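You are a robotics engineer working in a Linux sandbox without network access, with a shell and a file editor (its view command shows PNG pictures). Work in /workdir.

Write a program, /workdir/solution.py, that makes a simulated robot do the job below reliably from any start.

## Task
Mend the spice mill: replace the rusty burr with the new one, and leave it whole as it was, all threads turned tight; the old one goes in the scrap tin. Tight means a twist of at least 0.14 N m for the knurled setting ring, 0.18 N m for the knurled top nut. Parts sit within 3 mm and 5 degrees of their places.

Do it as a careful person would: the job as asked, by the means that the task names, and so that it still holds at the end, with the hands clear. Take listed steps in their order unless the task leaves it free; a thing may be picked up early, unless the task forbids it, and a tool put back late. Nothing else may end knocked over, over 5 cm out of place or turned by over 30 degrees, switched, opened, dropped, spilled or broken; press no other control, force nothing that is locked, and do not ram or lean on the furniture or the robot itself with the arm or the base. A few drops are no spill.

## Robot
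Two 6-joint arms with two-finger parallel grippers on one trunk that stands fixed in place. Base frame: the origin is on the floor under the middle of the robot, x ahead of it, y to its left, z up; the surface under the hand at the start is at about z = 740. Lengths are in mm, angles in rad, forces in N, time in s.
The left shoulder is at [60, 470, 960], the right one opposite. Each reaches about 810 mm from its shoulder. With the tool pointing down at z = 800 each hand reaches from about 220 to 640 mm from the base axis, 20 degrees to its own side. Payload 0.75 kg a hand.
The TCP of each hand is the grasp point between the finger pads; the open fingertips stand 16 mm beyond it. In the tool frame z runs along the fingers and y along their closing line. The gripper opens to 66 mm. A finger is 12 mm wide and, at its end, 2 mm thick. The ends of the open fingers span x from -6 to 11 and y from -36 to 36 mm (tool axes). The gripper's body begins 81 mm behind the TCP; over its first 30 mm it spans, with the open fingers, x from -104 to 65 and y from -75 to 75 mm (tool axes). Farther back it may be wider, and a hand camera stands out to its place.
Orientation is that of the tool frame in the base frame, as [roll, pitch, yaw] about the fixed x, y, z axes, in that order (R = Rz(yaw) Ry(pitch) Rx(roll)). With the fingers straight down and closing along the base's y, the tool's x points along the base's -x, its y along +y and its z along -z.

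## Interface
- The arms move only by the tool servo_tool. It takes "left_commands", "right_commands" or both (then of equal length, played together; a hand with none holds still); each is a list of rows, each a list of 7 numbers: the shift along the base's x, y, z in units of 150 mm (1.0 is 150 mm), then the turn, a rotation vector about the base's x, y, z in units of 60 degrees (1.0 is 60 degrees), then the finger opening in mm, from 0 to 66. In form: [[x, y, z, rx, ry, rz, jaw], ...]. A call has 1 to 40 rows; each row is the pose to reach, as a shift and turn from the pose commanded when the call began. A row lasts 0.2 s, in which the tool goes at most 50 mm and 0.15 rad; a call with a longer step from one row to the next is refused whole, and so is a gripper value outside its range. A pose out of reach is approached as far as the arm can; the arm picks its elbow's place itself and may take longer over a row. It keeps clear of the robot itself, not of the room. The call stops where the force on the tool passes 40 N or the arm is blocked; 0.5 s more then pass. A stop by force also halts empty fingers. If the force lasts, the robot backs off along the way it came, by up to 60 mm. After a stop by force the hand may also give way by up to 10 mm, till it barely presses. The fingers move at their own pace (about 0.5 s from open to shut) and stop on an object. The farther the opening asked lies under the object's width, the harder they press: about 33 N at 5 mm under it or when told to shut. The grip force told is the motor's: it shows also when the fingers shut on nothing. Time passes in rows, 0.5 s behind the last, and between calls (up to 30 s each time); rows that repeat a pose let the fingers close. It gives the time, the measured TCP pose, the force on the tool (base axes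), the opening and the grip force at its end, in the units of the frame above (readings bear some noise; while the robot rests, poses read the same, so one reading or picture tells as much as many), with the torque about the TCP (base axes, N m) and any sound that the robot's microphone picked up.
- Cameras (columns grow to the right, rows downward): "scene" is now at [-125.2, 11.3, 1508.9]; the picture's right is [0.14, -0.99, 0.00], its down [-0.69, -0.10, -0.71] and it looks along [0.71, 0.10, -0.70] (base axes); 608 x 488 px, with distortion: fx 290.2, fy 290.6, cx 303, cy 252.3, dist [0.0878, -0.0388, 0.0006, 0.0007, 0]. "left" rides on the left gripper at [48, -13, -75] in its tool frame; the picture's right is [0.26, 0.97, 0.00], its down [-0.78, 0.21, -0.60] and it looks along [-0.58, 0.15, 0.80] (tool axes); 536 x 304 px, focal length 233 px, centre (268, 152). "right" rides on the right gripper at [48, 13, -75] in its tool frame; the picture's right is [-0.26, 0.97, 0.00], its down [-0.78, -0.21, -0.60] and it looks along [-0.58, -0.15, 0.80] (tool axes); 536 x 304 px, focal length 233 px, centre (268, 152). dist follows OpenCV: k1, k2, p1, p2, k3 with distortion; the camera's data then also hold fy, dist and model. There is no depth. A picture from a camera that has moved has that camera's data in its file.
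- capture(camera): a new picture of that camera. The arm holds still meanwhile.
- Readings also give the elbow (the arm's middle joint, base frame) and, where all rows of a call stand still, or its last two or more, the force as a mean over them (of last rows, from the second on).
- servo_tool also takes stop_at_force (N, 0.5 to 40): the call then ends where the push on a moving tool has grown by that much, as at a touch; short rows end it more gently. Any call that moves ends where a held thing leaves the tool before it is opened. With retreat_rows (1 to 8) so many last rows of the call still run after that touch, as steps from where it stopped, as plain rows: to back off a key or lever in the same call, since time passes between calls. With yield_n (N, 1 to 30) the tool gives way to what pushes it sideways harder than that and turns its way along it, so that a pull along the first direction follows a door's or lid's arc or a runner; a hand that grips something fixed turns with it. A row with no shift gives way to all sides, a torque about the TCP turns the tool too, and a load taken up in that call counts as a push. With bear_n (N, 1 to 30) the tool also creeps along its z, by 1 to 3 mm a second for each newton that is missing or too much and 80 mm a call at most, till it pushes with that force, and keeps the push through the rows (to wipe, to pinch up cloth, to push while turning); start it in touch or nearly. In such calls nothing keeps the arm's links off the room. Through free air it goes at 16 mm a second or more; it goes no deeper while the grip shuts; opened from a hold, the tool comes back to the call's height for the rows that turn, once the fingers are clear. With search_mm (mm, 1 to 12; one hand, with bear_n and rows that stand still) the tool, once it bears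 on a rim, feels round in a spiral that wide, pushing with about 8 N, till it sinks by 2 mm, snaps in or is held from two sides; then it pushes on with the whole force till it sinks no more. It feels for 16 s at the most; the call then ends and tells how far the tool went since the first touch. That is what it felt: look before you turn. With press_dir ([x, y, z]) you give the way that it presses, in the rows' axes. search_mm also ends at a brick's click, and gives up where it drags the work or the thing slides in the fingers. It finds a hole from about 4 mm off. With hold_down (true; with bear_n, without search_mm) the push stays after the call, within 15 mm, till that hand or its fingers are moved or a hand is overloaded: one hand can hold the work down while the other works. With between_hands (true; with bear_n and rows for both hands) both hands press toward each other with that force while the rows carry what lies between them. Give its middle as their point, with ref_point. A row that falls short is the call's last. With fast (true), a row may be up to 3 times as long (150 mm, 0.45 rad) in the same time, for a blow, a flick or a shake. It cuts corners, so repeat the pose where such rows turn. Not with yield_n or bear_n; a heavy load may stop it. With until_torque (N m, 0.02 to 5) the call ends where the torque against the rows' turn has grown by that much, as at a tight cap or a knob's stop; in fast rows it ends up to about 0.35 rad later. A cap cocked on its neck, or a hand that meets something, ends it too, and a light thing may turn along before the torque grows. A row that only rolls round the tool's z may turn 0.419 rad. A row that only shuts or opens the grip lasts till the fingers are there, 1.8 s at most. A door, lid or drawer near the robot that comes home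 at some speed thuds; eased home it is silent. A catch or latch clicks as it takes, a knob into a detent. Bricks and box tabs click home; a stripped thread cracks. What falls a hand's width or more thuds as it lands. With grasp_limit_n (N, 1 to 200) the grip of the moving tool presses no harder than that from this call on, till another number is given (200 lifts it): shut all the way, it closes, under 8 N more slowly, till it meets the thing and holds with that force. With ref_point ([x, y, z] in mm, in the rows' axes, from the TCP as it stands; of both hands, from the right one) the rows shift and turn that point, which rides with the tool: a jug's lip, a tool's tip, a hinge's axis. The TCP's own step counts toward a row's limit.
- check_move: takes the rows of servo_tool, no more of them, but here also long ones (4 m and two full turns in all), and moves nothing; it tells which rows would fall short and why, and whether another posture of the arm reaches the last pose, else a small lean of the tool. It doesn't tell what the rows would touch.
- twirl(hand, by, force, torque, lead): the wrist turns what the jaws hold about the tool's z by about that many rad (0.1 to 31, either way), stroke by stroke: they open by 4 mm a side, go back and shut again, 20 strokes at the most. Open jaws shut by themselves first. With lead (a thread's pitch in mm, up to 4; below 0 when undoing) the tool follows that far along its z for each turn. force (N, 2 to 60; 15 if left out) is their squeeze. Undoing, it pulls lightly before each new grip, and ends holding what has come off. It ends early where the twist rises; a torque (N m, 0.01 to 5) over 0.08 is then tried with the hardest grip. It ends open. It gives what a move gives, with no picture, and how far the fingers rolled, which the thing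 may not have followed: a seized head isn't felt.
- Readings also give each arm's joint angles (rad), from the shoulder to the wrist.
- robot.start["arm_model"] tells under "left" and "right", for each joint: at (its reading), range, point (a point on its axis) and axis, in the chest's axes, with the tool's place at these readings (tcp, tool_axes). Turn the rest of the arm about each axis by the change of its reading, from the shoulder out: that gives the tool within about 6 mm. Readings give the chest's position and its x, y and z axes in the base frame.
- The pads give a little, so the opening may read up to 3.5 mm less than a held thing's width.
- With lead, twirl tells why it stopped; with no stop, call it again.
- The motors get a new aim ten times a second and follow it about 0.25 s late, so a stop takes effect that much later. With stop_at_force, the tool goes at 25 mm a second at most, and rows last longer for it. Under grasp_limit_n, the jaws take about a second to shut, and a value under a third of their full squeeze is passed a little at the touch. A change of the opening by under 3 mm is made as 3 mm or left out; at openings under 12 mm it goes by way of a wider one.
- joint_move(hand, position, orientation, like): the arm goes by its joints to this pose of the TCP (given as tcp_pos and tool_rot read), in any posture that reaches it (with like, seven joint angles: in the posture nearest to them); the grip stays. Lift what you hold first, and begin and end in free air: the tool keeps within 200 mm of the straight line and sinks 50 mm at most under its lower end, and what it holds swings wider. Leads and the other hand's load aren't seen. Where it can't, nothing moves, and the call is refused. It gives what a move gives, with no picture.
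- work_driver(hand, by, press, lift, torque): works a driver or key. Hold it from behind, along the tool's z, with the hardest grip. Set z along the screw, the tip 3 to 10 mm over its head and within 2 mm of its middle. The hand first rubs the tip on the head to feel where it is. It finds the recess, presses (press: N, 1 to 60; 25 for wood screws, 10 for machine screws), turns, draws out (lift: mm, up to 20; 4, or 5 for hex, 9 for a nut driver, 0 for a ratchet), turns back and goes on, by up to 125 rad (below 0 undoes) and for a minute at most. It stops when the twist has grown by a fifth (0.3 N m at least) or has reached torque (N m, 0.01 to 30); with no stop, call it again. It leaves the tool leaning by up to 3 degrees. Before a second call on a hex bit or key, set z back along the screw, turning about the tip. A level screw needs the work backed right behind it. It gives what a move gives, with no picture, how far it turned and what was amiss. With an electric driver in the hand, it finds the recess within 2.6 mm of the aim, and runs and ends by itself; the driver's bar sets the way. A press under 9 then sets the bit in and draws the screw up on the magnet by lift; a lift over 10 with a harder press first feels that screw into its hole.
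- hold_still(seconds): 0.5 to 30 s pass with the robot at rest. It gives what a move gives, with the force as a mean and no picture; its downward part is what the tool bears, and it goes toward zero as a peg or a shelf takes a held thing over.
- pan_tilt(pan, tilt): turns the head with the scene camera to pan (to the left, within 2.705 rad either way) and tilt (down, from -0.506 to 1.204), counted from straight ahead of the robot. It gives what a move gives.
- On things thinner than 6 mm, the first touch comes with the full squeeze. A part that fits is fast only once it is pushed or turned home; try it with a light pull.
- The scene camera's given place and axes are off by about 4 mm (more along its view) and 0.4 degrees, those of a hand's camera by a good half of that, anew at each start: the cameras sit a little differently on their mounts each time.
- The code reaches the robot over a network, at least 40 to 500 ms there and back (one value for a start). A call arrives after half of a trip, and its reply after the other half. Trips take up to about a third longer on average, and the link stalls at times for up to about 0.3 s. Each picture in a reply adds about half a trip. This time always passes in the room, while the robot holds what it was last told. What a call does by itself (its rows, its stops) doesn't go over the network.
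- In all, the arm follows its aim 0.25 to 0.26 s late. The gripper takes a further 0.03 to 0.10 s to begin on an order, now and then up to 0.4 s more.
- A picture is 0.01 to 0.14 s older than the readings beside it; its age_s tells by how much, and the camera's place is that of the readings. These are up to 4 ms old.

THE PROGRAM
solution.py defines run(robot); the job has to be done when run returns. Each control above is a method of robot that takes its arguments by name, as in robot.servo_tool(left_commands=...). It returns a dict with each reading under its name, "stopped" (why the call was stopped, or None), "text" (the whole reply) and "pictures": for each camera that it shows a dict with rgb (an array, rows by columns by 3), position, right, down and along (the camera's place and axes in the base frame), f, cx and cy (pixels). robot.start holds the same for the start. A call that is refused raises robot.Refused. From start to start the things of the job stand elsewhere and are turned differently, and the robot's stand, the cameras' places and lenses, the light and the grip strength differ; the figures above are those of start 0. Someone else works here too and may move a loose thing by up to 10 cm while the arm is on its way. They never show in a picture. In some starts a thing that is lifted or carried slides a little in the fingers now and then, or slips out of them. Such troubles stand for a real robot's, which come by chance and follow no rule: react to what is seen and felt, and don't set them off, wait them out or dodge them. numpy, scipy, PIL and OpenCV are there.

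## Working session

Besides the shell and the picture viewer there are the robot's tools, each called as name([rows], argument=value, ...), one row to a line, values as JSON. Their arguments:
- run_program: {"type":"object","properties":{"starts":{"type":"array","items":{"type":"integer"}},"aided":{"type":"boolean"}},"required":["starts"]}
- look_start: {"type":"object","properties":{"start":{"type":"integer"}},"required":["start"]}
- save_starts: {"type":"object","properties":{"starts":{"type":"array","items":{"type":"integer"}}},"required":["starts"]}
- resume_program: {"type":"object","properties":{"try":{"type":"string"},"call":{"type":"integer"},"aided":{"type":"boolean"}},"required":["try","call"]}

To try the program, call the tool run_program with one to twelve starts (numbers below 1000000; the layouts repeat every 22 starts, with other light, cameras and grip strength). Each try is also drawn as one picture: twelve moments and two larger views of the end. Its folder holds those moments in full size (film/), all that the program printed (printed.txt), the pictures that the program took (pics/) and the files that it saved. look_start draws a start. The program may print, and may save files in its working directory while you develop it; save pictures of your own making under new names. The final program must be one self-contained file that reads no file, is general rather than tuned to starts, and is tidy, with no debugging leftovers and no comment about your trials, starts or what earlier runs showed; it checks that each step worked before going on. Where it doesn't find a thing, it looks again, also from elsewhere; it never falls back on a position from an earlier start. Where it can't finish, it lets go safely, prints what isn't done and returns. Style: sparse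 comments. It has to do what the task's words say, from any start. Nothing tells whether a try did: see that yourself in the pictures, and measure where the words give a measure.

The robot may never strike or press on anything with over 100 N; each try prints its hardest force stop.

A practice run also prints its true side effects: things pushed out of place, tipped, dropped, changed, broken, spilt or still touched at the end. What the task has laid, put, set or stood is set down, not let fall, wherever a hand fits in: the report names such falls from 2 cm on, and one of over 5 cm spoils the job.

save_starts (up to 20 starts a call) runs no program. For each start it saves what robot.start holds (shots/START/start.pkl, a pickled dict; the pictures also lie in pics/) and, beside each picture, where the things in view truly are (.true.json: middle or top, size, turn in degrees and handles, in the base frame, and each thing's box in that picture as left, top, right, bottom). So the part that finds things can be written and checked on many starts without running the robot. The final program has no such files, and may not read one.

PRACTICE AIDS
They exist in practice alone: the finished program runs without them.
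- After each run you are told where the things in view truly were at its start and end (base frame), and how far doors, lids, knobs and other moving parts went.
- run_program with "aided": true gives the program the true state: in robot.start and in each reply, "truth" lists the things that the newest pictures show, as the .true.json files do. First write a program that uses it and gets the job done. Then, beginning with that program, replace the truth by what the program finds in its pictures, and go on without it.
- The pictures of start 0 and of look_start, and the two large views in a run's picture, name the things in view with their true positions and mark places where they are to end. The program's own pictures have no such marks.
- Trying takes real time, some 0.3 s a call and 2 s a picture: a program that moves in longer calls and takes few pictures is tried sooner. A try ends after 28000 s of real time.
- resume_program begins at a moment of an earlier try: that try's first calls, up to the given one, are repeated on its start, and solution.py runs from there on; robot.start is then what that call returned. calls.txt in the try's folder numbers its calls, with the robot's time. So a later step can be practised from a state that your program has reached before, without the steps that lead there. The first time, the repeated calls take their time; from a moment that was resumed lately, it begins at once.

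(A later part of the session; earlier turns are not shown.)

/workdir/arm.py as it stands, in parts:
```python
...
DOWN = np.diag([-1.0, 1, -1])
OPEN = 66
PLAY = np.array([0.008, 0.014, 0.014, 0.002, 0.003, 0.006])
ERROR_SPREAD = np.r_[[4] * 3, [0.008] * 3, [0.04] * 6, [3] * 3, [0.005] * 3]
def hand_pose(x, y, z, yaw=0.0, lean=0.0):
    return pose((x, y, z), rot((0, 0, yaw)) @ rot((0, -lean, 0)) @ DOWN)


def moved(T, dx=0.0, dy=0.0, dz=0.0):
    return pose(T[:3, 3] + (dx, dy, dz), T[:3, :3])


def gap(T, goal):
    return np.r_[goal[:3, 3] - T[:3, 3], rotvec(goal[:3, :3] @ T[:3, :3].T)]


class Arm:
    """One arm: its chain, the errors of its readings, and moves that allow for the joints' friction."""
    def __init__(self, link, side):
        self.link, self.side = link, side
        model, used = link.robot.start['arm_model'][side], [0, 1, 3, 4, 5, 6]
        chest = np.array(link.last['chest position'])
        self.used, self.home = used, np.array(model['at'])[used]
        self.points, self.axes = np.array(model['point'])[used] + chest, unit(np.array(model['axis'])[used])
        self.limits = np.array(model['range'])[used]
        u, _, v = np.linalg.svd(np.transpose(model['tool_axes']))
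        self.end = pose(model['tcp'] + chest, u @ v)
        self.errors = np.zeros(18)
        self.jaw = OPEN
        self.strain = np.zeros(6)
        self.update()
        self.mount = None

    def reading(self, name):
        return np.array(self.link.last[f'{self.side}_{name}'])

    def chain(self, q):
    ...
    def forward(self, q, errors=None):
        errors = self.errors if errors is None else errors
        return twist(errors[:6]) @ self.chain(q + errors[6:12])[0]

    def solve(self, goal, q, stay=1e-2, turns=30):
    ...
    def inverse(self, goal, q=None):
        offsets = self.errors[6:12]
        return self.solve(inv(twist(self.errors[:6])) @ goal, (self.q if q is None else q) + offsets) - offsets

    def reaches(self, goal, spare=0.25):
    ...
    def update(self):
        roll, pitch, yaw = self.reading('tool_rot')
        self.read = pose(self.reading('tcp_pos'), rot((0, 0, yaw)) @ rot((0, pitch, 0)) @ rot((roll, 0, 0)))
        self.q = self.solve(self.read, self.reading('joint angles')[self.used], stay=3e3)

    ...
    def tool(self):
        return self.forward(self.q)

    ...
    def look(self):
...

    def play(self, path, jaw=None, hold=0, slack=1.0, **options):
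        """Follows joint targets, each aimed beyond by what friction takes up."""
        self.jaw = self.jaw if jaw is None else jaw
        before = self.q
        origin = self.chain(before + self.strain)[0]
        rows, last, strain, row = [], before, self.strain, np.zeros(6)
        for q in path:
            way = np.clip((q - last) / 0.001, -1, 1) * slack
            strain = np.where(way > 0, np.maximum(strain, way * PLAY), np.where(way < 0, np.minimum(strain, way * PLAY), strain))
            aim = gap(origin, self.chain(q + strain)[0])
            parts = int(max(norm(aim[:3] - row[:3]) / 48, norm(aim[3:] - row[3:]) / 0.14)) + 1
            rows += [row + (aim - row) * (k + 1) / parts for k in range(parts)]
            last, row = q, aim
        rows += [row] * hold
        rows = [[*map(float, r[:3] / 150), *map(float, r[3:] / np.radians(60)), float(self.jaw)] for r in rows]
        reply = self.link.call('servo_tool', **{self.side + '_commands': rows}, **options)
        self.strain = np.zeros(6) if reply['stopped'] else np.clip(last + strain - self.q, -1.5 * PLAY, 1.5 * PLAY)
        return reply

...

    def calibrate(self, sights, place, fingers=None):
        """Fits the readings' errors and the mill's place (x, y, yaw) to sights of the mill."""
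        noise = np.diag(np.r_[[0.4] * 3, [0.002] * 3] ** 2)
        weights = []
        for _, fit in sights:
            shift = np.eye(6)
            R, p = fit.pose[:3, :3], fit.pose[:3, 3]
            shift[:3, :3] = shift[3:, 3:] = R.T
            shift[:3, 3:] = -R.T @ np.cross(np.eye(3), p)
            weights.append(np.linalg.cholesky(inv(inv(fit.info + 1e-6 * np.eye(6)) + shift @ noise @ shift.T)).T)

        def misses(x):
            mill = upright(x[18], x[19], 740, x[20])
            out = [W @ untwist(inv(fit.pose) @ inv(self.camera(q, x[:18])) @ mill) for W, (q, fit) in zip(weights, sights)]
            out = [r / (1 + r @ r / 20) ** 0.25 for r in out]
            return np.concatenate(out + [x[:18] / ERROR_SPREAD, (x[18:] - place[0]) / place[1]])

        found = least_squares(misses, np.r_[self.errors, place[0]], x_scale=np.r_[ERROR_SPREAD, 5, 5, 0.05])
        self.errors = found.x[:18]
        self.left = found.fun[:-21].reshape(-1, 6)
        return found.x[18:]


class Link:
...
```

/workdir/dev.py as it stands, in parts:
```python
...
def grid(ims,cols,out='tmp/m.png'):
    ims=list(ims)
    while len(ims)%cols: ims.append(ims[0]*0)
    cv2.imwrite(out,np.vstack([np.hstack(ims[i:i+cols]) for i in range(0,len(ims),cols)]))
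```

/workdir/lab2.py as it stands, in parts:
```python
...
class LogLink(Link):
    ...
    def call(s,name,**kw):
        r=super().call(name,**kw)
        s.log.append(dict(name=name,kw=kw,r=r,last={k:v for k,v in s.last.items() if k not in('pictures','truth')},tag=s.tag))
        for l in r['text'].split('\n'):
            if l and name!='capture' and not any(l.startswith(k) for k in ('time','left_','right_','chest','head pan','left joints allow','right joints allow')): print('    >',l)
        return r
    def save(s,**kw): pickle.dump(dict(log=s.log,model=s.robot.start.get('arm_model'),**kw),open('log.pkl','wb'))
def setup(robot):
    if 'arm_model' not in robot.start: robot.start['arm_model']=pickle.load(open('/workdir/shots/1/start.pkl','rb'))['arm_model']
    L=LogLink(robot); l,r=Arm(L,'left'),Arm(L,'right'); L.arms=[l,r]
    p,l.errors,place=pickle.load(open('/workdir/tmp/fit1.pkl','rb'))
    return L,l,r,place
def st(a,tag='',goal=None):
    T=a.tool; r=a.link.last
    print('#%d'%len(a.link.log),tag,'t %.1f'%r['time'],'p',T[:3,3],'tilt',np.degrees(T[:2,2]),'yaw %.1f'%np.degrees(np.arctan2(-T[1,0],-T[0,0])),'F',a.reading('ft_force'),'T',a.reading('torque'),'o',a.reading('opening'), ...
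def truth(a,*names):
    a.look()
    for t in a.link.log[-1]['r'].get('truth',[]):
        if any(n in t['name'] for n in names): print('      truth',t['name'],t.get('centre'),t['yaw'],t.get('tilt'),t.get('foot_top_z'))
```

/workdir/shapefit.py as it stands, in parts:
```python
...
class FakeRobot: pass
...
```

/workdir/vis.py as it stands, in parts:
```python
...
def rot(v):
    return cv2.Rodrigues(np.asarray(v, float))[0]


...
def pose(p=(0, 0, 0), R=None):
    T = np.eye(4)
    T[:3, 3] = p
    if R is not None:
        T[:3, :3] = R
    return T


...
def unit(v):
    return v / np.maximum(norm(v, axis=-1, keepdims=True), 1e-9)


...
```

run_program(starts=[3])

```text
start 3: the program ran to its end; ended at 184 s after 169 calls; force stops 0; side effects: none; picture: runs/007_start3/film.png
truly, at the start (base frame, mm): spice mill body middle [456.0, 102.0, 826.0], turned -109.0 degrees; new burr middle [439.0, -86.0, 761.0], turned -94.0 degrees; mill hopper middle [457.0, 102.0, 850.0], turned -109.0 degrees; mill crank middle [470.0, 140.0, 907.0], turned -109.0 degrees; knurled setting ring middle [457.0, 102.0, 884.0], turned -109.0 degrees; knurled top nut middle [457.0, 102.0, 910.0], turned -109.0 degrees; rusty burr middle [457.0, 102.0, 827.0], turned -109.0 degrees; scrap tin top [685.0, -142.0, 744.0], turned -79.0 degrees; spare part tray middle [439.0, -86.0, 746.0], turned -94.0 degrees
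truly, at the end (base frame, mm): spice mill body middle [456.0, 102.0, 826.0], turned -109.0 degrees; new burr middle [439.0, -86.0, 761.0], turned -94.0 degrees; mill hopper middle [457.0, 102.0, 850.0], turned -109.0 degrees; mill crank middle [470.0, 140.0, 907.0], turned -109.0 degrees; knurled setting ring middle [457.0, 102.0, 884.0], turned -109.0 degrees; knurled top nut middle [457.0, 102.0, 910.0], turned -109.0 degrees; rusty burr middle [457.0, 102.0, 827.0], turned -109.0 degrees; scrap tin top [685.0, -142.0, 744.0], turned -79.0 degrees; spare part tray middle [439.0, -86.0, 746.0], turned -94.0 degrees; small yellow t-shirt middle [612.0, 491.0, 774.0], its own corners (two of the hem, then the upper outer ends) [[612.0, 422.0, 742.0], [612.0, 479.0, 741.0], [706.0, 520.0, 741.0], [530.0, 432.0, 745.0]], the middle of its top edge [617.0, 582.0, 741.0], 21% lying open; spice mill leaflet middle [807.0, 181.0, 873.0], turned -88.0 degrees
after joint_move    5   -6  -20   -2    1    5
(450, 150, 960)    2   -3  -29    2    6    6 |    2  -17  -16    3    6    2
(400, 200, 980)   -1  -31    1    1   -3   -1 |    2  -12  -17    1    2    1
(300, 300, 980)   -3  -22    3    1    1   -5 |    4  -14   -9   -2    5    1
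(300, 300, 800)    2    0   -2   -4    0   -2 |   -1  -18   -1    3   -4   -2
(280, 200, 800)   -1   -9  -14    2    4    0 |    0  -14   -7    2    3   -1
(300, 300, 900)  -12  -22   -4    2   10  -10 |    5  -10  -10   -1   -2    9
(300, 300, 1000)    2  -13  -25    1    5    6 |   -1  -10  -12    1    1    1
(400, 200, 980)    6   -3  -26    1    4    6 |    0  -15  -17    1    1    1
hold    0  -15  -16    2    1   -1
hold    1  -14  -15    1    2    0
hold    0  -14  -15    2    2   -1
hold    0  -14  -13    2    2   -1
hold    0  -15  -11    2    0    0
hold    1  -14  -12    2    3    0
```

```bash
cd /workdir; python3 -c "
import pickle,numpy as np,glob
o=pickle.load(open(sorted(glob.glob('runs/*/fr.pkl'))[-1],'rb'))
for j in range(6):
    r=[x for x in o if x[0]==('ramp',j)]; c0=r[-1][1][j]
    print('j',j+1,'c',' '.join('%3d'%round(1000*(x[1][j]-c0)) for x in r)); print('    q',' '.join('%3d'%round(1000*(x[2][j]-c0)) for x in r)); print('  c-q',' '.join('%3d'%round(1000*(x[1][j]-x[2][j])) for x in r),' others sd',np.round(1000*np.std([x[2] for x in r],0),1))
"
```

```text
j 1 c   4   8  12  16  20  24  20  16  12   8   4   0  -4  -8 -12 -16 -20 -24 -20 -16 -12  -8  -4   0
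    q  -1   6   7  11  18  19  20  20  19  13  11   6  -2  -5  -7  -9 -19 -20 -20 -19 -19 -13  -9  -5
  c-q   5   2   5   5   2   5   0  -4  -7  -5  -7  -6  -2  -3  -5  -7  -1  -4   0   3   7   5   5   5  others sd [14.   1.6  3.5  1.3  2.2  1.8]
j 2 c   6  12  18  24  30  36  30  24  18  12   6   0  -6 -12 -18 -24 -30 -36 -30 -24 -18 -12  -6   0
    q  14  15  21  32  33  39  40  39  39  39  33  23  21  20   8   0  -1  -4  -5  -5  -4  -4  -2   6
  c-q  -8  -3  -3  -8  -3  -3 -10 -15 -21 -27 -27 -23 -27 -32 -26 -24 -29 -32 -25 -19 -14  -8  -4  -6  others sd [ 1.  16.8  1.9  1.2  3.2  1.3]
j 3 c   6  12  18  24  30  36  30  24  18  12   6   0  -6 -12 -18 -24 -30 -36 -30 -24 -18 -12  -6   0
    q  10  13  15  29  31  32  32  33  32  32  23  11  11  -2  -5 -11 -17 -22 -22 -18 -14  -5  -4  10
  c-q  -4  -1   3  -5  -1   4  -2  -9 -14 -20 -17 -11 -17 -10 -13 -13 -13 -14  -8  -6  -4  -7  -2 -10  others sd [ 0.3  1.9 19.1  1.2  3.3  0.4]
j 4 c   3   5   8  11  13  16  13  11   8   5   3   0  -3  -5  -8 -11 -13 -16 -13 -11  -8  -5  -3   0
    q   4   4   4   4  12  12  11  11  12   5   5   6  -2  -2  -2  -9  -9  -9  -9  -9  -9  -9  -6  -6
  c-q  -1   1   4   7   1   4   2  -1  -4   1  -2  -6   0  -3  -6  -1  -4  -7  -4  -2   1   4   4   6  others sd [0.3 0.5 0.9 7.9 2.8 0.8]
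j 5 c   3   5   8  11  13  16  13  11   8   5   3   0  -3  -5  -8 -11 -13 -16 -13 -11  -8  -5  -3   0
    q   0   1   1   7   7   7   7   7  12   6   6   6  -3  -4  -4 -12 -12 -13 -13 -13 -12 -11   0   0
  c-q   3   4   7   3   6   9   6   4  -4  -1  -3  -6   1  -2  -4   2  -1  -3  -1   2   4   6  -3   0  others sd [0.3 0.4 0.5 0.9 8.1 0.5]
j 6 c   4   8  12  16  20  24  20  16  12   8   4   0  -4  -8 -12 -16 -20 -24 -20 -16 -12  -8  -4   0
    q   1   1   3   6  15  16  16  18  17  17  17   6   7  -7  -7  -7  -7 -22 -22 -21 -21 -22  -7  -7
  c-q   3   7   9  10   5   8   4  -2  -5  -9 -13  -6 -11  -1  -5  -9 -13  -2   2   5   9  14   3   7  others sd [ 0.4  0.5  0.9  1.2  2.6 14. ]
```

```bash
cd /workdir; python3 - <<'EOF'
s=open('arm.py').read()
a=s.index('    def play(');b=s.index('    def calibrate(')
s=s[:a]+'''    def send(self, aims, jaw=None, hold=0, **options):
        """Sends joint aims as rows of tool poses; the last commanded pose is kept in self.aim."""
        self.jaw = self.jaw if jaw is None else jaw
        steps, last = [], self.aim
        for aim in aims:
            way = gap(self.chain(last)[0], self.chain(aim)[0])
            parts = int(max(norm(way[:3]) / 44, norm(way[3:]) / (0.14 if np.any(aim[:5] != last[:5]) else 0.35))) + 1
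            steps += [last + (aim - last) * (k + 1) / parts for k in range(parts)]
            last = aim
        steps += [last] * hold
        for k in range(0, len(steps), 40):
            origin = self.chain(self.aim)[0]
            rows = [gap(origin, self.chain(aim)[0]) / ROW_UNITS for aim in steps[k:k + 40]]
            rows = [[*map(float, row), float(self.jaw)] for row in rows]
            reply = self.link.call('servo_tool', **{self.side + '_commands': rows}, **options)
            self.aim = steps[k:k + 40][-1]
            if reply['stopped'] or 'out of reach' in reply['text']:
                self.aim = self.q + self.sag
                return False
        return True

    def follow(self, path, free=True, **options):
        """Runs along joint targets, each aimed beyond by the sag and by what friction takes up."""
        aims, last, way = [], self.q, np.zeros(6)
        for q in path:
            way = np.clip((q - last) / 0.002, -1, 1)
            aims.append(q + self.sag + way * DRAG)
            last = q
        before = self.q
        done = self.send(aims, **options)
        if done and free:
            ran = (abs(self.q - before) > 0.015) & (abs(way) == 1)
            self.sag = self.sag + ran * SAG_GAIN * np.clip(last - self.q, -0.02, 0.02)
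        return done

    def go(self, goal, speed=150, **options):
        start = self.tool
        way = gap(start, goal)
        count = int(max(norm(way[:3]) / (speed * 0.2), norm(way[3:]) / 0.11)) + 1
        path, q = [], self.q
        for k in range(1, count + 1):
            q = self.inverse(pose(start[:3, 3] + way[:3] * k / count, rot(way[3:] * k / count) @ start[:3, :3]), q)
            path.append(q)
        return self.follow(path, **options)

    def settle(self, goal, tip=(0, 0, 0), across=0.5, along=1.5, tilt=0.015, tries=8):
        """Brings the point tip of the tool to its place, moving as few of the sticky big joints as will do."""
        tip = pose(tip)
        scale = 1 / np.array([across, across, along, tilt, tilt, 0.02])
        for k in range(tries + 1):
            T = self.tool
            miss = gap(T @ tip, goal @ tip) * scale
            if abs(miss).max() < 1 or k == tries:
                return k
            J = np.array([gap(T @ tip, self.forward(self.q + 1e-4 * e) @ tip) for e in np.eye(6)]).T * 1e4 * scale[:, None]
            for joints in TRIMS:
                step = np.zeros(6)
                step[joints] = np.linalg.lstsq(J[:, joints], miss, rcond=None)[0]
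                if abs(miss - J @ step).max() < 0.8:
                    break
            if len(joints) == 6:
                step = self.inverse(goal) - self.q
            way = np.sign(step)
            aim = self.q + step + self.sag + way * DRAG
            # A joint breaks loose only under a larger pull than it needs to keep sliding.
            kick = way * np.maximum(STICK - DRAG - abs(step), 0)
            target = self.q + step
            self.send([aim + kick, aim], hold=1)
            self.sag = self.sag + abs(way) * 0.5 * np.clip(target - self.q, -0.008, 0.008)

'''+s[b:]
s=s.replace("PLAY = np.array([0.008, 0.014, 0.014, 0.002, 0.003, 0.006])","""ROW_UNITS = np.r_[[150] * 3, [np.pi / 3] * 3]
SAG = np.array([0, -0.016, -0.010, 0.001, 0.001, 0])
DRAG = np.array([0.003, 0.012, 0.010, 0.001, 0.002, 0.005])
STICK = np.array([0.008, 0.017, 0.015, 0.008, 0.008, 0.013])
SAG_GAIN = np.array([0.2, 0.5, 0.5, 0.2, 0.2, 0.1])
TRIMS = ([3], [4], [3, 4], [3, 4, 5], [0, 3, 4], [1, 3, 4], [2, 3, 4], [0, 1, 3, 4, 5], [0, 2, 3, 4, 5], [0, 1, 2, 3, 4, 5])""")
s=s.replace("""        self.strain = np.zeros(6)
        self.update()
""","""        self.update()
        self.sag = SAG
        self.aim = self.q + SAG
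""")
s=s.replace("    def send(",'''    def anchor(self):
        """A joint move on the spot, after which the commanded pose is known exactly."""
        position, orientation = self.reading('tcp_pos'), self.reading('tool_rot')
        aim = self.solve(self.read, self.q, stay=0)
        self.link.call('joint_move', hand=self.side, position=position.tolist(), orientation=orientation.tolist(),
                       like=self.reading('joint angles').tolist())
        self.aim, self.sag = aim, SAG

    def send(''')
open('arm.py','w').write(s)
EOF
cat > solution.py <<'EOF'
import sys; sys.path.insert(0,'/workdir')
from lab2 import *
def run(robot):
    L,a,r,(x,y,yaw)=setup(robot)
    r.go(hand_pose(330,-300,1050))
    a.go(hand_pose(330,300,1000)); a.anchor()
    rng=np.random.default_rng(1)
    for i in range(16):
        g=hand_pose(x+rng.uniform(-100,0),y+rng.uniform(0,100),rng.uniform(950,980),rng.uniform(-1,0.3))
        a.go(g); e0=gap(a.tool,g); k=a.settle(g); e=gap(a.tool,g); print('settle',k,e0[:3],np.degrees(e0[3:]),'->',e[:3],np.degrees(e[3:]),a.sag*1000)
    g=hand_pose(x,y,950,-0.8); a.go(g,jaw=42); a.settle(g)
    g=hand_pose(x,y,916,-0.8); a.go(g,speed=50); st(a,'down'); a.settle(g); st(a,'down')
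    def roll(to,dz=0,step=0.3):
        aim=a.aim.copy(); aim[5]=to; n=int(abs(to-a.aim[5])/step)+1
        a.send([a.aim+(aim-a.aim)*(k+1)/n for k in range(n)])
    for i in range(4):
        roll(-2.7); st(a,'back'); g=pose((x,y,916),rot((0,0,np.arctan2(-a.tool[1,0],-a.tool[0,0])))@DOWN); a.settle(g); st(a,'set')
        a.send([a.aim],jaw=0,hold=1); st(a,'shut')
        if i==0:
            for k in range(12):
                roll(a.aim[5]+0.015); print('   lag',(a.aim-a.q)*1000,a.q[5],a.reading('torque'))
            truth(a,'nut','body','crank')
        roll(2.7); st(a,'turned'); print('   lag',(a.aim-a.q)*1000); truth(a,'nut','body','crank')
        a.send([a.aim],jaw=42,hold=1)
    L.save()
EOF
```

```text
(no output)
```

run_program(starts=[1], aided=true)

```text
start 1: the program ran to its end; ended at 165 s after 111 calls; force stops 0; side effects: none; picture: runs/008_start1/film.png
truly, at the start (base frame, mm): spice mill body middle [456.0, 97.0, 826.0], turned -78.0 degrees; new burr middle [387.0, -68.0, 761.0], turned -97.0 degrees; mill hopper middle [457.0, 97.0, 850.0], turned -78.0 degrees; mill crank middle [449.0, 136.0, 907.0], turned -78.0 degrees; knurled setting ring middle [457.0, 97.0, 884.0], turned -78.0 degrees; knurled top nut middle [457.0, 97.0, 910.0], turned -78.0 degrees; rusty burr middle [457.0, 97.0, 827.0], turned -78.0 degrees; scrap tin top [601.0, -96.0, 744.0], turned -104.0 degrees; spare part tray middle [387.0, -68.0, 746.0], turned -97.0 degrees; small yellow t-shirt middle [562.0, 541.0, 774.0], its own corners (two of the hem, then the upper outer ends) [[562.0, 472.0, 742.0], [562.0, 529.0, 741.0], [656.0, 570.0, 741.0], [480.0, 482.0, 745.0]], the middle of its top edge [567.0, 632.0, 741.0], 21%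 lying open
truly, at the end (base frame, mm): spice mill body middle [456.0, 97.0, 826.0], turned -78.0 degrees; new burr middle [387.0, -68.0, 761.0], turned -97.0 degrees; mill hopper middle [457.0, 97.0, 850.0], turned -78.0 degrees; mill crank middle [448.0, 137.0, 904.0], turned -77.0 degrees; knurled setting ring middle [457.0, 97.0, 884.0], turned -78.0 degrees; knurled top nut middle [457.0, 97.0, 914.0], turned 76.0 degrees; rusty burr middle [457.0, 97.0, 827.0], turned -78.0 degrees; scrap tin top [601.0, -96.0, 744.0], turned -104.0 degrees; spare part tray middle [387.0, -68.0, 746.0], turned -97.0 degrees; scrap tin middle [601.0, -96.0, 755.0], turned -104.0 degrees; spice mill leaflet middle [786.0, 154.0, 873.0], turned -91.0 degrees
97  -7.6    2.79  -5.82  10.24]
      truth spice mill body [456.0, 97.0, 826.0] -78.0 0 [740.0, 912.0]
      truth mill crank [448.0, 137.0, 906.0] -77.0 2 [888.0, 924.0]
      truth knurled top nut [457.0, 97.0, 911.0] -130.0 0 [902.0, 921.0]
#90 back t 126.2 p [457.01  96.16 915.42] tilt [-0.11  0.02] yaw 162.1 F [-1.1  0.4  0.2] T [0.   0.02 0.  ] o 42.0 0.1
#90 set t 126.2 p [457.01  96.16 915.42] tilt [-0.11  0.02] yaw 162.1 F [-1.1  0.4  0.2] T [0.   0.02 0.  ] o 42.0 0.1
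#91 shut t 127.5 p [457.8   96.56 915.16] tilt [0.08 0.08] yaw 162.1 F [ 1.5 -1.3  2.1] T [-0.03 -0.01 -0.01] o 24.3 33.2
#92 turned t 131.9 p [457.48  96.29 915.99] tilt [0.14 0.11] yaw 110.7 F [ 1.7 -0.7  5.2] T [ 0.02  0.17 -0.03] o 24.3 33.0
   lag [ -2.21 -18.31 -12.14   1.08   1.59   9.91]
      truth spice mill body [456.0, 97.0, 826.0] -78.0 0 [740.0, 912.0]
      truth mill crank [448.0, 137.0, 906.0] -77.0 3 [886.0, 925.0]
      truth knurled top nut [457.0, 97.0, 912.0] -180.0 0 [903.0, 921.0]
#95 back t 138.0 p [458.39  95.57 916.69] tilt [ 0.34 -0.17] yaw 162.2 F [-0.4  0.2  0.1] T [ 0.04 -0.03  0.03] o 42.3 0.0
#98 set t 141.7 p [457.57  96.5  915.48] tilt [0.15 0.01] yaw 162.1 F [-0.1 -0.7 -0.2] T [-0.05  0.    0.01] o 42.3 0.1
#99 shut t 143.1 p [457.4  97.2 915.3] tilt [0.01 0.18] yaw 162.1 F [-1.3  0.6  0.2] T [ 0.   -0.1   0.05] o 24.3 32.7
#100 turned t 147.5 p [457.43  96.75 916.23] tilt [-0.14  0.23] yaw 110.7 F [-0.5  0.   0.5] T [ 0.05 -0.05 -0.06] o 24.3 33.1
   lag [ -0.4  -23.06  -5.25   0.07  -2.94  11.9 ]
      truth spice mill body [456.0, 97.0, 826.0] -78.0 0 [740.0, 912.0]
      truth mill crank [448.0, 137.0, 905.0] -77.0 5 [884.0, 926.0]
      truth knurled top nut [457.0, 97.0, 913.0] 128.0 0 [904.0, 922.0]
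#103 back t 153.4 p [457.6   96.68 914.26] tilt [-0.05  0.16] yaw 162.8 F [ 2.  -0.7  1.3] T [0.   0.01 0.01] o 42.3 0.1
#107 set t 158.3 p [457.96  96.73 914.69] tilt [0.14 0.11] yaw 162.6 F [ 0.7 -1.5  0. ] T [ 0.03 -0.05  0.03] o 42.3 0.1
#108 shut t 159.6 p [457.8   96.69 914.89] tilt [0.1  0.02] yaw 162.6 F [ 0.1  0.4 -2.1] T [-0.08 -0.08  0.  ] o 24.9 32.8
#109 turned t 163.8 p [457.55  96.5  915.79] tilt [ 0.2  -0.04] yaw 110.5 F [ 1.6 -1.  -2.6] T [ 0.05  0.08 -0.11] o 24.9 33.1
   lag [ -0.87 -31.96 -11.78  -0.82   5.06  14.97]
      truth spice mill body [456.0, 97.0, 826.0] -78.0 0 [740.0, 912.0]
      truth mill crank [448.0, 137.0, 904.0] -77.0 7 [882.0, 927.0]
      truth knurled top nut [457.0, 97.0, 914.0] 76.0 0 [905.0, 923.0]
```

```bash
cd /workdir; head -36 $(ls -d runs/*|tail -1)/printed.txt
```

```text
settle 2 [-0.17 -1.68  0.09] [ 0.04 -0.05  0.02] -> [ 0.14  0.29 -0.22] [ 0.42 -0.31 -0.17] [  0.75 -14.68 -12.21   1.04  -0.66   0.44]
settle 1 [-2.19 -0.65  1.11] [ 0.13 -0.23 -0.29] -> [ 0.17 -0.46  0.97] [-0.37 -0.32  0.21] [  1.91 -17.47  -9.68   1.72  -1.85   0.62]
settle 3 [1.34 0.44 1.32] [-0.04 -0.    0.07] -> [ 0.33  0.48 -1.02] [-0.11  0.32 -0.11] [  1.38 -18.16 -13.59   0.2    1.47   0.47]
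settle 8 [ 1.08  1.12 -1.43] [0.02 0.08 0.14] -> [-0.03 -0.17  0.29] [-0.34  0.41  0.29] [  0.62 -16.21 -12.89   0.52   2.89   0.32]
settle 0 [-0.31 -0.11 -0.52] [-0.19 -0.27 -0.04] -> [-0.31 -0.11 -0.52] [-0.19 -0.27 -0.04] [  0.84 -18.19  -8.91   0.52   0.93   0.38]
settle 2 [ 2.72  1.36 -0.43] [-0.   -0.03  0.33] -> [-0.41  0.01 -0.87] [-0.23  0.72  0.24] [ -2.15 -15.99 -11.92   2.91  -1.09   0.41]
settle 2 [ 0.83 -0.36  3.18] [-0.11 -0.4  -0.1 ] -> [0.   0.49 0.45] [ 0.38  0.09 -0.02] [ -2.02 -17.85 -14.59   2.46   2.92   0.34]
settle 5 [-2.53 -1.76 -3.72] [ 0.14  0.05 -0.31] -> [-0.01 -0.44  0.48] [-0.32 -0.22 -0.02] [  2.65 -15.82  -9.68   1.66  -0.73   0.72]
settle 2 [1.9  2.57 0.84] [ 0.02 -0.19  0.23] -> [ 0.12 -0.27  0.65] [-0.76  0.39  0.33] [  1.48 -17.12  -9.01  -0.66  -0.95   0.58]
settle 3 [-1.02 -0.84  0.21] [-0.11 -0.1  -0.28] -> [-0.48 -0.18  1.21] [ 0.13 -0.   -0.26] [  2.07 -18.24  -7.69   3.08   1.26   0.38]
settle 4 [ 2.84 -0.25  1.22] [-0.03  0.01  0.24] -> [-0.32  0.23  0.95] [ 0.14  0.26 -0.04] [ -0.5  -16.37 -15.63  -0.19   0.14  -2.75]
settle 6 [-2.99  0.41 -0.69] [0.21 0.21 0.02] -> [ 0.19  0.33 -0.55] [-0.49 -0.6   0.4 ] [  0.58 -20.35  -9.43   3.54  -2.97  -2.38]
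settle 0 [-0.12  0.24 -0.51] [0.27 0.21 0.1 ] -> [-0.12  0.24 -0.51] [0.27 0.21 0.1 ] [  0.64 -18.63 -11.1    3.54  -1.81  -2.16]
settle 2 [1.27 1.87 0.25] [ 0.08 -0.13 -0.13] -> [ 0.06  0.3  -0.11] [-0.35  0.18  0.33] [  0.64 -19.5  -11.1    0.43  -1.98  -2.71]
settle 5 [ 1.71  1.19 -1.21] [0.29 0.34 0.38] -> [-0.19 -0.01 -1.05] [-0.29  0.58  0.33] [ -0.13 -16.44 -16.27  -0.11   0.37  -2.42]
settle 2 [ 0.33  1.86 -0.02] [0.33 0.16 0.39] -> [ 0.33 -0.18 -0.14] [-0.4   0.09  0.34] [ -0.59 -16.32 -16.44  -0.26   1.58  -1.96]
#69 down t 99.1 p [456.63  97.67 916.33] tilt [-0.21  0.32] yaw -46.0 F [ 0.1 -0.5  1.6] T [ 0.    0.04 -0.01] o 42.0 0.1
#70 down t 100.3 p [457.78  96.8  917.48] tilt [0.05 0.14] yaw -46.0 F [-2.7  2.  -1.5] T [ 0.01 -0.05  0.03] o 42.0 0.1
#71 back t 102.8 p [458.75  95.91 915.88] tilt [ 0.24 -0.14] yaw 162.4 F [ 0.1  0.1 -0.2] T [-0.02 -0.04  0.02] o 42.0 0.0
#72 set t 104.0 p [457.85  96.42 916.16] tilt [0.05 0.04] yaw 162.1 F [-0.2  0.  -1.1] T [-0.04 -0.02  0.03] o 42.0 0.1
#73 shut t 105.3 p [457.55  96.84 916.25] tilt [-0.08  0.19] yaw 162.1 F [-0.3  1.2 -0.2] T [-0.18  0.14  0.01] o 24.9 33.1
   lag [ -1.36 -18.36 -11.45   1.08  -0.74  12.25] -2.692021261600306 [ 0.11  0.11 -0.13]
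   lag [ -0.98 -18.54 -10.82   0.1   -2.21  10.74] -2.6755120361943 [ 0.1  -0.12 -0.15]
   lag [ -0.88 -18.28 -11.63   0.11  -0.9    7.73] -2.6575021585963023 [-0.13  0.04 -0.14]
   lag [ -0.93 -18.4  -11.04  -0.06  -1.19  15.82] -2.6505919166187972 [ 0.14 -0.12 -0.17]
   lag [ -1.68 -18.19 -11.36   1.58  -1.14   8.91] -2.6286763268923763 [-0.25  0.12 -0.14]
   lag [ -1.03 -18.79 -10.36   0.55  -2.38  11.51] -2.616275597648111 [ 0.24 -0.11 -0.08]
   lag [ -1.22 -18.6  -10.68   1.14  -1.99   6.45] -2.5962213040002924 [-0.1   0.13 -0.1 ]
   lag [ -0.91 -18.24 -11.32   0.26  -1.2   16.82] -2.5915865736542485 [ 0.15 -0.11 -0.13]
   lag [ -1.12 -19.09  -9.84   0.79  -3.03   8.39] -2.5681562406158402 [-0.19  0.11 -0.11]
   lag [ -1.22 -18.94 -10.47   0.69  -1.99  11.33] -2.55609980597033 [ 0.    0.13 -0.19]
   lag [ -1.25 -20.65  -6.9    0.82  -5.15   9.2 ] -2.538966295557637 [ 0.05  0.12 -0.15]
   lag [ -1.43 -18.5  -11.09   1.73  -1.08  11.26] -2.526033587729103 [ 0.22  0.1  -0.11]
      truth spice mill body [456.0, 97.0, 826.0] -78.0 0 [740.0, 912.0]
      truth mill crank [449.0, 136.0, 907.0] -78.0 0 [890.0, 923.0]
      truth knurled top nut [457.0, 97.0, 910.0] -69.0 0 [901.0, 920.0]
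```

```bash
cd /workdir; cat >> lab2.py <<'EOF'
def yaw_of(T): return np.arctan2(-T[1,0],-T[0,0])
def roll(a,to,step=0.3,**kw):
    aim=a.aim.copy(); aim[5]=to; n=int(abs(to-a.aim[5])/step)+1
    return a.send([a.aim+(aim-a.aim)*(k+1)/n for k in range(n)],**kw)
def unscrew(a,x,y,z,jaw,names,lead=1.0):
    for i in range(30):
        roll(a,-2.7,jaw=jaw); a.settle(hand_pose(x,y,z,yaw_of(a.tool)),across=0.7)
        a.send([a.aim],jaw=0,hold=1); z0=a.tool[2,3]
        roll(a,2.7); st(a,'turned'); truth(a,*names)
        keep=a.aim.copy(); z1=a.tool[2,3]
        a.go(moved(a.tool,dz=7),speed=20,free=False); rise=a.tool[2,3]-z1; print('   rise %.1f'%rise,a.reading('ft_force'))
        if rise>3.5: return
        a.send([keep]); a.send([a.aim],jaw=jaw,hold=1); z+=lead*0.86
def survey(a,c,tag,views):
    a.link.tag=tag
    for (yaw,lean,dist,pitch) in views:
        R=hand_pose(0,0,0,yaw,lean); ray=np.array([-np.sin(pitch),0.13,np.cos(pitch)])
        p=np.array(c)-R[:3,:3]@(unit(ray)*dist+a.mount[:3,3]); g=pose(p,R[:3,:3])
        if not a.reaches(g,0.1): print('no reach',p); continue
        a.go(g,hold=1); a.look()
    a.link.tag=''
EOF
cat > solution.py <<'EOF'
import sys; sys.path.insert(0,'/workdir')
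from lab2 import *
def run(robot):
    L,a,r,(x,y,yaw)=setup(robot)
    a.jaw=42
    unscrew(a,x,y,919,42,['nut','crank'])
    a.go(hand_pose(x,y,955,yaw_of(a.tool)),speed=50); truth(a,'nut','crank','body')
    roll(a,0); a.go(hand_pose(x-60,y+70,955,-0.8)); truth(a,'nut')
    a.go(hand_pose(330,380,955,-0.5)); a.go(hand_pose(330,380,770,-0.5)); truth(a,'nut')
    a.go(hand_pose(330,380,750,-0.5),speed=20,free=False); st(a,'down'); truth(a,'nut')
    a.send([a.aim],jaw=50,hold=1); a.go(hand_pose(330,380,800,-0.5),jaw=66); truth(a,'nut')
    survey(a,(330,380,750),'nut',[(-0.5,0,130,0.45),(0.7,0,130,0.45),(-1.5,0,140,0.6),(-0.5,0.5,130,0.5),(-1.5,0.6,130,0.5)])
    a.go(hand_pose(330,330,960,-0.5))
    survey(a,(x,y,890),'crank',[(-0.8,0,150,0.4),(0,0,160,0.6),(0.,0.5,170,0.55),(-0.8,0.3,190,0.6),(-1.5,0.0,160,0.5)])
    a.go(hand_pose(x-60,y+70,965,-0.8))
    L.save()
EOF
```

```text
(no output)
```

resume_program(try="runs/008_start1", call=111, aided=true)

```text
start 1: the program ran to its end; ended at 298 s after 87 calls; force stops 0; side effects: none; picture: runs/009_start1/film.png
truly, at the start (base frame, mm): spice mill body middle [456.0, 97.0, 826.0], turned -78.0 degrees; new burr middle [387.0, -68.0, 761.0], turned -97.0 degrees; mill hopper middle [457.0, 97.0, 850.0], turned -78.0 degrees; mill crank middle [449.0, 136.0, 907.0], turned -78.0 degrees; knurled setting ring middle [457.0, 97.0, 884.0], turned -78.0 degrees; knurled top nut middle [457.0, 97.0, 910.0], turned -78.0 degrees; rusty burr middle [457.0, 97.0, 827.0], turned -78.0 degrees; scrap tin top [601.0, -96.0, 744.0], turned -104.0 degrees; spare part tray middle [387.0, -68.0, 746.0], turned -97.0 degrees; small yellow t-shirt middle [562.0, 541.0, 774.0], its own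 corners (two of the hem, then the upper outer ends) [[562.0, 472.0, 742.0], [562.0, 529.0, 741.0], [656.0, 570.0, 741.0], [480.0, 482.0, 745.0]], the middle of its top edge [567.0, 632.0, 741.0], 21% lying open
truly, at the end (base frame, mm): spice mill body middle [456.0, 97.0, 826.0], turned -78.0 degrees; new burr middle [387.0, -68.0, 761.0], turned -97.0 degrees; mill hopper middle [457.0, 97.0, 850.0], turned -78.0 degrees; mill crank middle [449.0, 138.0, 903.0], turned -78.0 degrees; knurled setting ring middle [457.0, 97.0, 884.0], turned -78.0 degrees; knurled top nut middle [328.0, 379.0, 749.0], turned 87.0 degrees; rusty burr middle [457.0, 97.0, 827.0], turned -78.0 degrees; scrap tin top [601.0, -96.0, 744.0], turned -104.0 degrees; spare part tray middle [387.0, -68.0, 746.0], turned -97.0 degrees; scrap tin middle [601.0, -96.0, 755.0], turned -104.0 degrees; spice mill leaflet middle [786.0, 154.0, 873.0], turned -91.0 degrees
#11 turned t 184.9 p [458.09  96.43 921.64] tilt [-0.99 -0.55] yaw 111.4 F [-2.4  1.9  6.8] T [-0.03  0.04 -0.05] o 24.9 33.2
      truth mill crank [448.0, 138.0, 904.0] -78.0 8 [880.0, 927.0]
      truth knurled top nut [457.0, 97.0, 915.0] 25.0 0 [905.0, 924.0]
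   rise 0.5 [ -1.3   0.3 -13.8]
#26 turned t 208.4 p [458.    95.09 921.61] tilt [-0.52 -0.63] yaw 111.7 F [-1.7  2.7  3.2] T [-0.03  0.18 -0.03] o 24.3 32.7
      truth mill crank [449.0, 138.0, 903.0] -78.0 9 [879.0, 928.0]
      truth knurled top nut [457.0, 97.0, 916.0] -26.0 0 [906.0, 925.0]
   rise 0.3 [ -0.5   0.7 -16.7]
#41 turned t 231.6 p [458.19  96.03 922.1 ] tilt [-1.12 -0.98] yaw 111.7 F [-0.8  0.1  7.1] T [ 0.09  0.09 -0.05] o 24.3 33.5
      truth mill crank [449.0, 138.0, 903.0] -78.0 9 [878.0, 928.0]
      truth knurled top nut [457.0, 97.0, 916.0] -81.0 0 [907.0, 926.0]
   rise 0.1 [ -1.6   1.4 -10.7]
#50 turned t 247.7 p [460.81  96.29 926.87] tilt [-0.35 -1.43] yaw 112.1 F [ 1.8 -0.5  4. ] T [ 0.03  0.02 -0.06] o 24.9 33.0
      truth mill crank [449.0, 138.0, 903.0] -78.0 10 [878.0, 928.0]
      truth knurled top nut [460.0, 97.0, 921.0] -133.0 2 [911.0, 931.0]
   rise 4.6 [ 0.3 -0.9 -2.3]
      truth spice mill body [456.0, 97.0, 826.0] -78.0 0 [740.0, 912.0]
      truth mill crank [449.0, 138.0, 903.0] -78.0 10 [878.0, 928.0]
      truth knurled top nut [458.0, 96.0, 948.0] -133.0 1 [938.0, 958.0]
      truth knurled top nut [396.0, 163.0, 952.0] 69.0 2 [942.0, 962.0]
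      truth knurled top nut [325.0, 381.0, 766.0] 86.0 2 [756.0, 776.0]
#61 down t 261.2 p [324.94 380.14 759.21] tilt [-1.75 -0.17] yaw -27.7 F [-10.8   0.9  24.2] T [ 0.24 -0.11  0.13] o 24.9 32.7
      truth knurled top nut [329.0, 379.0, 750.0] 87.0 2 [740.0, 760.0]
      truth knurled top nut [328.0, 379.0, 749.0] 87.0 0 [740.0, 758.0]
```

```bash
cd /workdir; cat > t4.py <<'EOF'
from shapefit import *
import sys
D=pickle.load(open(sys.argv[1]+'/log.pkl','rb'))
R=FakeRobot(); R.start=dict(D['log'][0]['last'],arm_model=D['model']); L=Link(R); a=Arm(L,'left'); L.arms=[a]
for i,l in enumerate(D['log']):
    if l['name']!='servo_tool' or 'left_commands' not in l['kw']: continue
    p0=a.read[:3,3]; L.last=l['last']; a.update(); row=np.array(l['kw']['left_commands'][-1])
    if int(sys.argv[2])<=i<int(sys.argv[3]): print(i,len(l['kw']['left_commands']),'cmd',row[:3]*150,row[3:6]*60,'moved',a.read[:3,3]-p0,'F',a.reading('ft_force'),l['last'].get('left_mean force'),row[6])
EOF
python3 t4.py runs/009_start1 8 16; python3 t4.py runs/009_start1 57 66;  python3 -c "
from dev import *
D=pickle.load(open('runs/009_start1/log.pkl','rb'))
P=[l['r']['pictures']['left'] for l in D['log'] if l['name']=='capture']; print(len(P))
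ims=[cv2.resize((255*(p['rgb'][20:220,160:380][::-1,::-1,::-1]/255.)**.7).astype(np.uint8),None,fx=2,fy=2,interpolation=cv2.INTER_CUBIC) for p in [P[i] for i in (3,4,5,7,8,9,12,13,14,15,16,17) if i<len(P)]]
grid(ims,4)
"
```

```text
8 3 cmd [-0.85 -0.2  -1.2 ] [-0.02  0.39 -0.1 ] moved [-1.6 -0.1 -0.3] F [-0.7  2.3  0.8] None 42.0
9 2 cmd [0. 0. 0.] [0. 0. 0.] moved [ 0.6  0.5 -0.1] F [-1.   2.3  1. ] [-1.66, 1.94, 0.88] 0.0
10 18 cmd [ 0.    0.02 -0.  ] [ -2.11  -2.34 -51.4 ] moved [ 0.  -0.3  0.4] F [-2.4  1.9  6.8] None 0.0
12 2 cmd [ 2.15 -1.12 21.1 ] [-1.88 -0.29 -0.44] moved [-0.4  0.2  0.5] F [ -1.3   0.3 -13.8] None 0.0
13 1 cmd [ -2.15   1.12 -21.1 ] [1.88 0.29 0.44] moved [ 0.3 -0.1 -0.2] F [-3.4  2.2  7.5] None 0.0
14 2 cmd [0. 0. 0.] [0. 0. 0.] moved [ 1.5 -0.9 -0.2] F [-0.8  0.7 -0.1] [-1.84, 1.48, 1.85] 42.0
15 19 cmd [-0.   -0.02  0.  ] [ 2.08  2.29 50.51] moved [  0.3   0.5 -11.9] F [ 3.7 -3.1  0.6] None 42.0
57 8 cmd [-69.69 209.2   -8.85] [-0.21 -0.41 17.8 ] moved [-70.2 211.3   1.8] F [ 1.1 -0.2 -0.4] None 0.0
58 7 cmd [  -1.9     3.21 -192.17] [2.11 1.7  2.01] moved [  -1.8    5.1 -188.1] F [0.1 0.4 0.1] None 0.0
60 7 cmd [ 10.44  -2.49 -19.18] [-0.1  -1.11  0.16] moved [  4.1  -1.5 -17.1] F [-10.8   0.9  24.2] None 0.0
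62 2 cmd [0. 0. 0.] [0. 0. 0.] moved [-3.6 -8.1  0.3] F [-14.5  -5.4  28.3] [-14.78, -4.09, 28.05] 50.0
63 2 cmd [ 2.56 -0.95 56.62] [-0.84 -0.99 -0.63] moved [ 4.7  6.5 44.6] F [-0.6 -0.9 -1.8] None 66.0
65 2 cmd [-21.09   2.85 -20.68] [0.88 2.33 0.38] moved [-12.8   4.4 -12.3] F [-0.7  0.9  1.4] None 66.0
19
```

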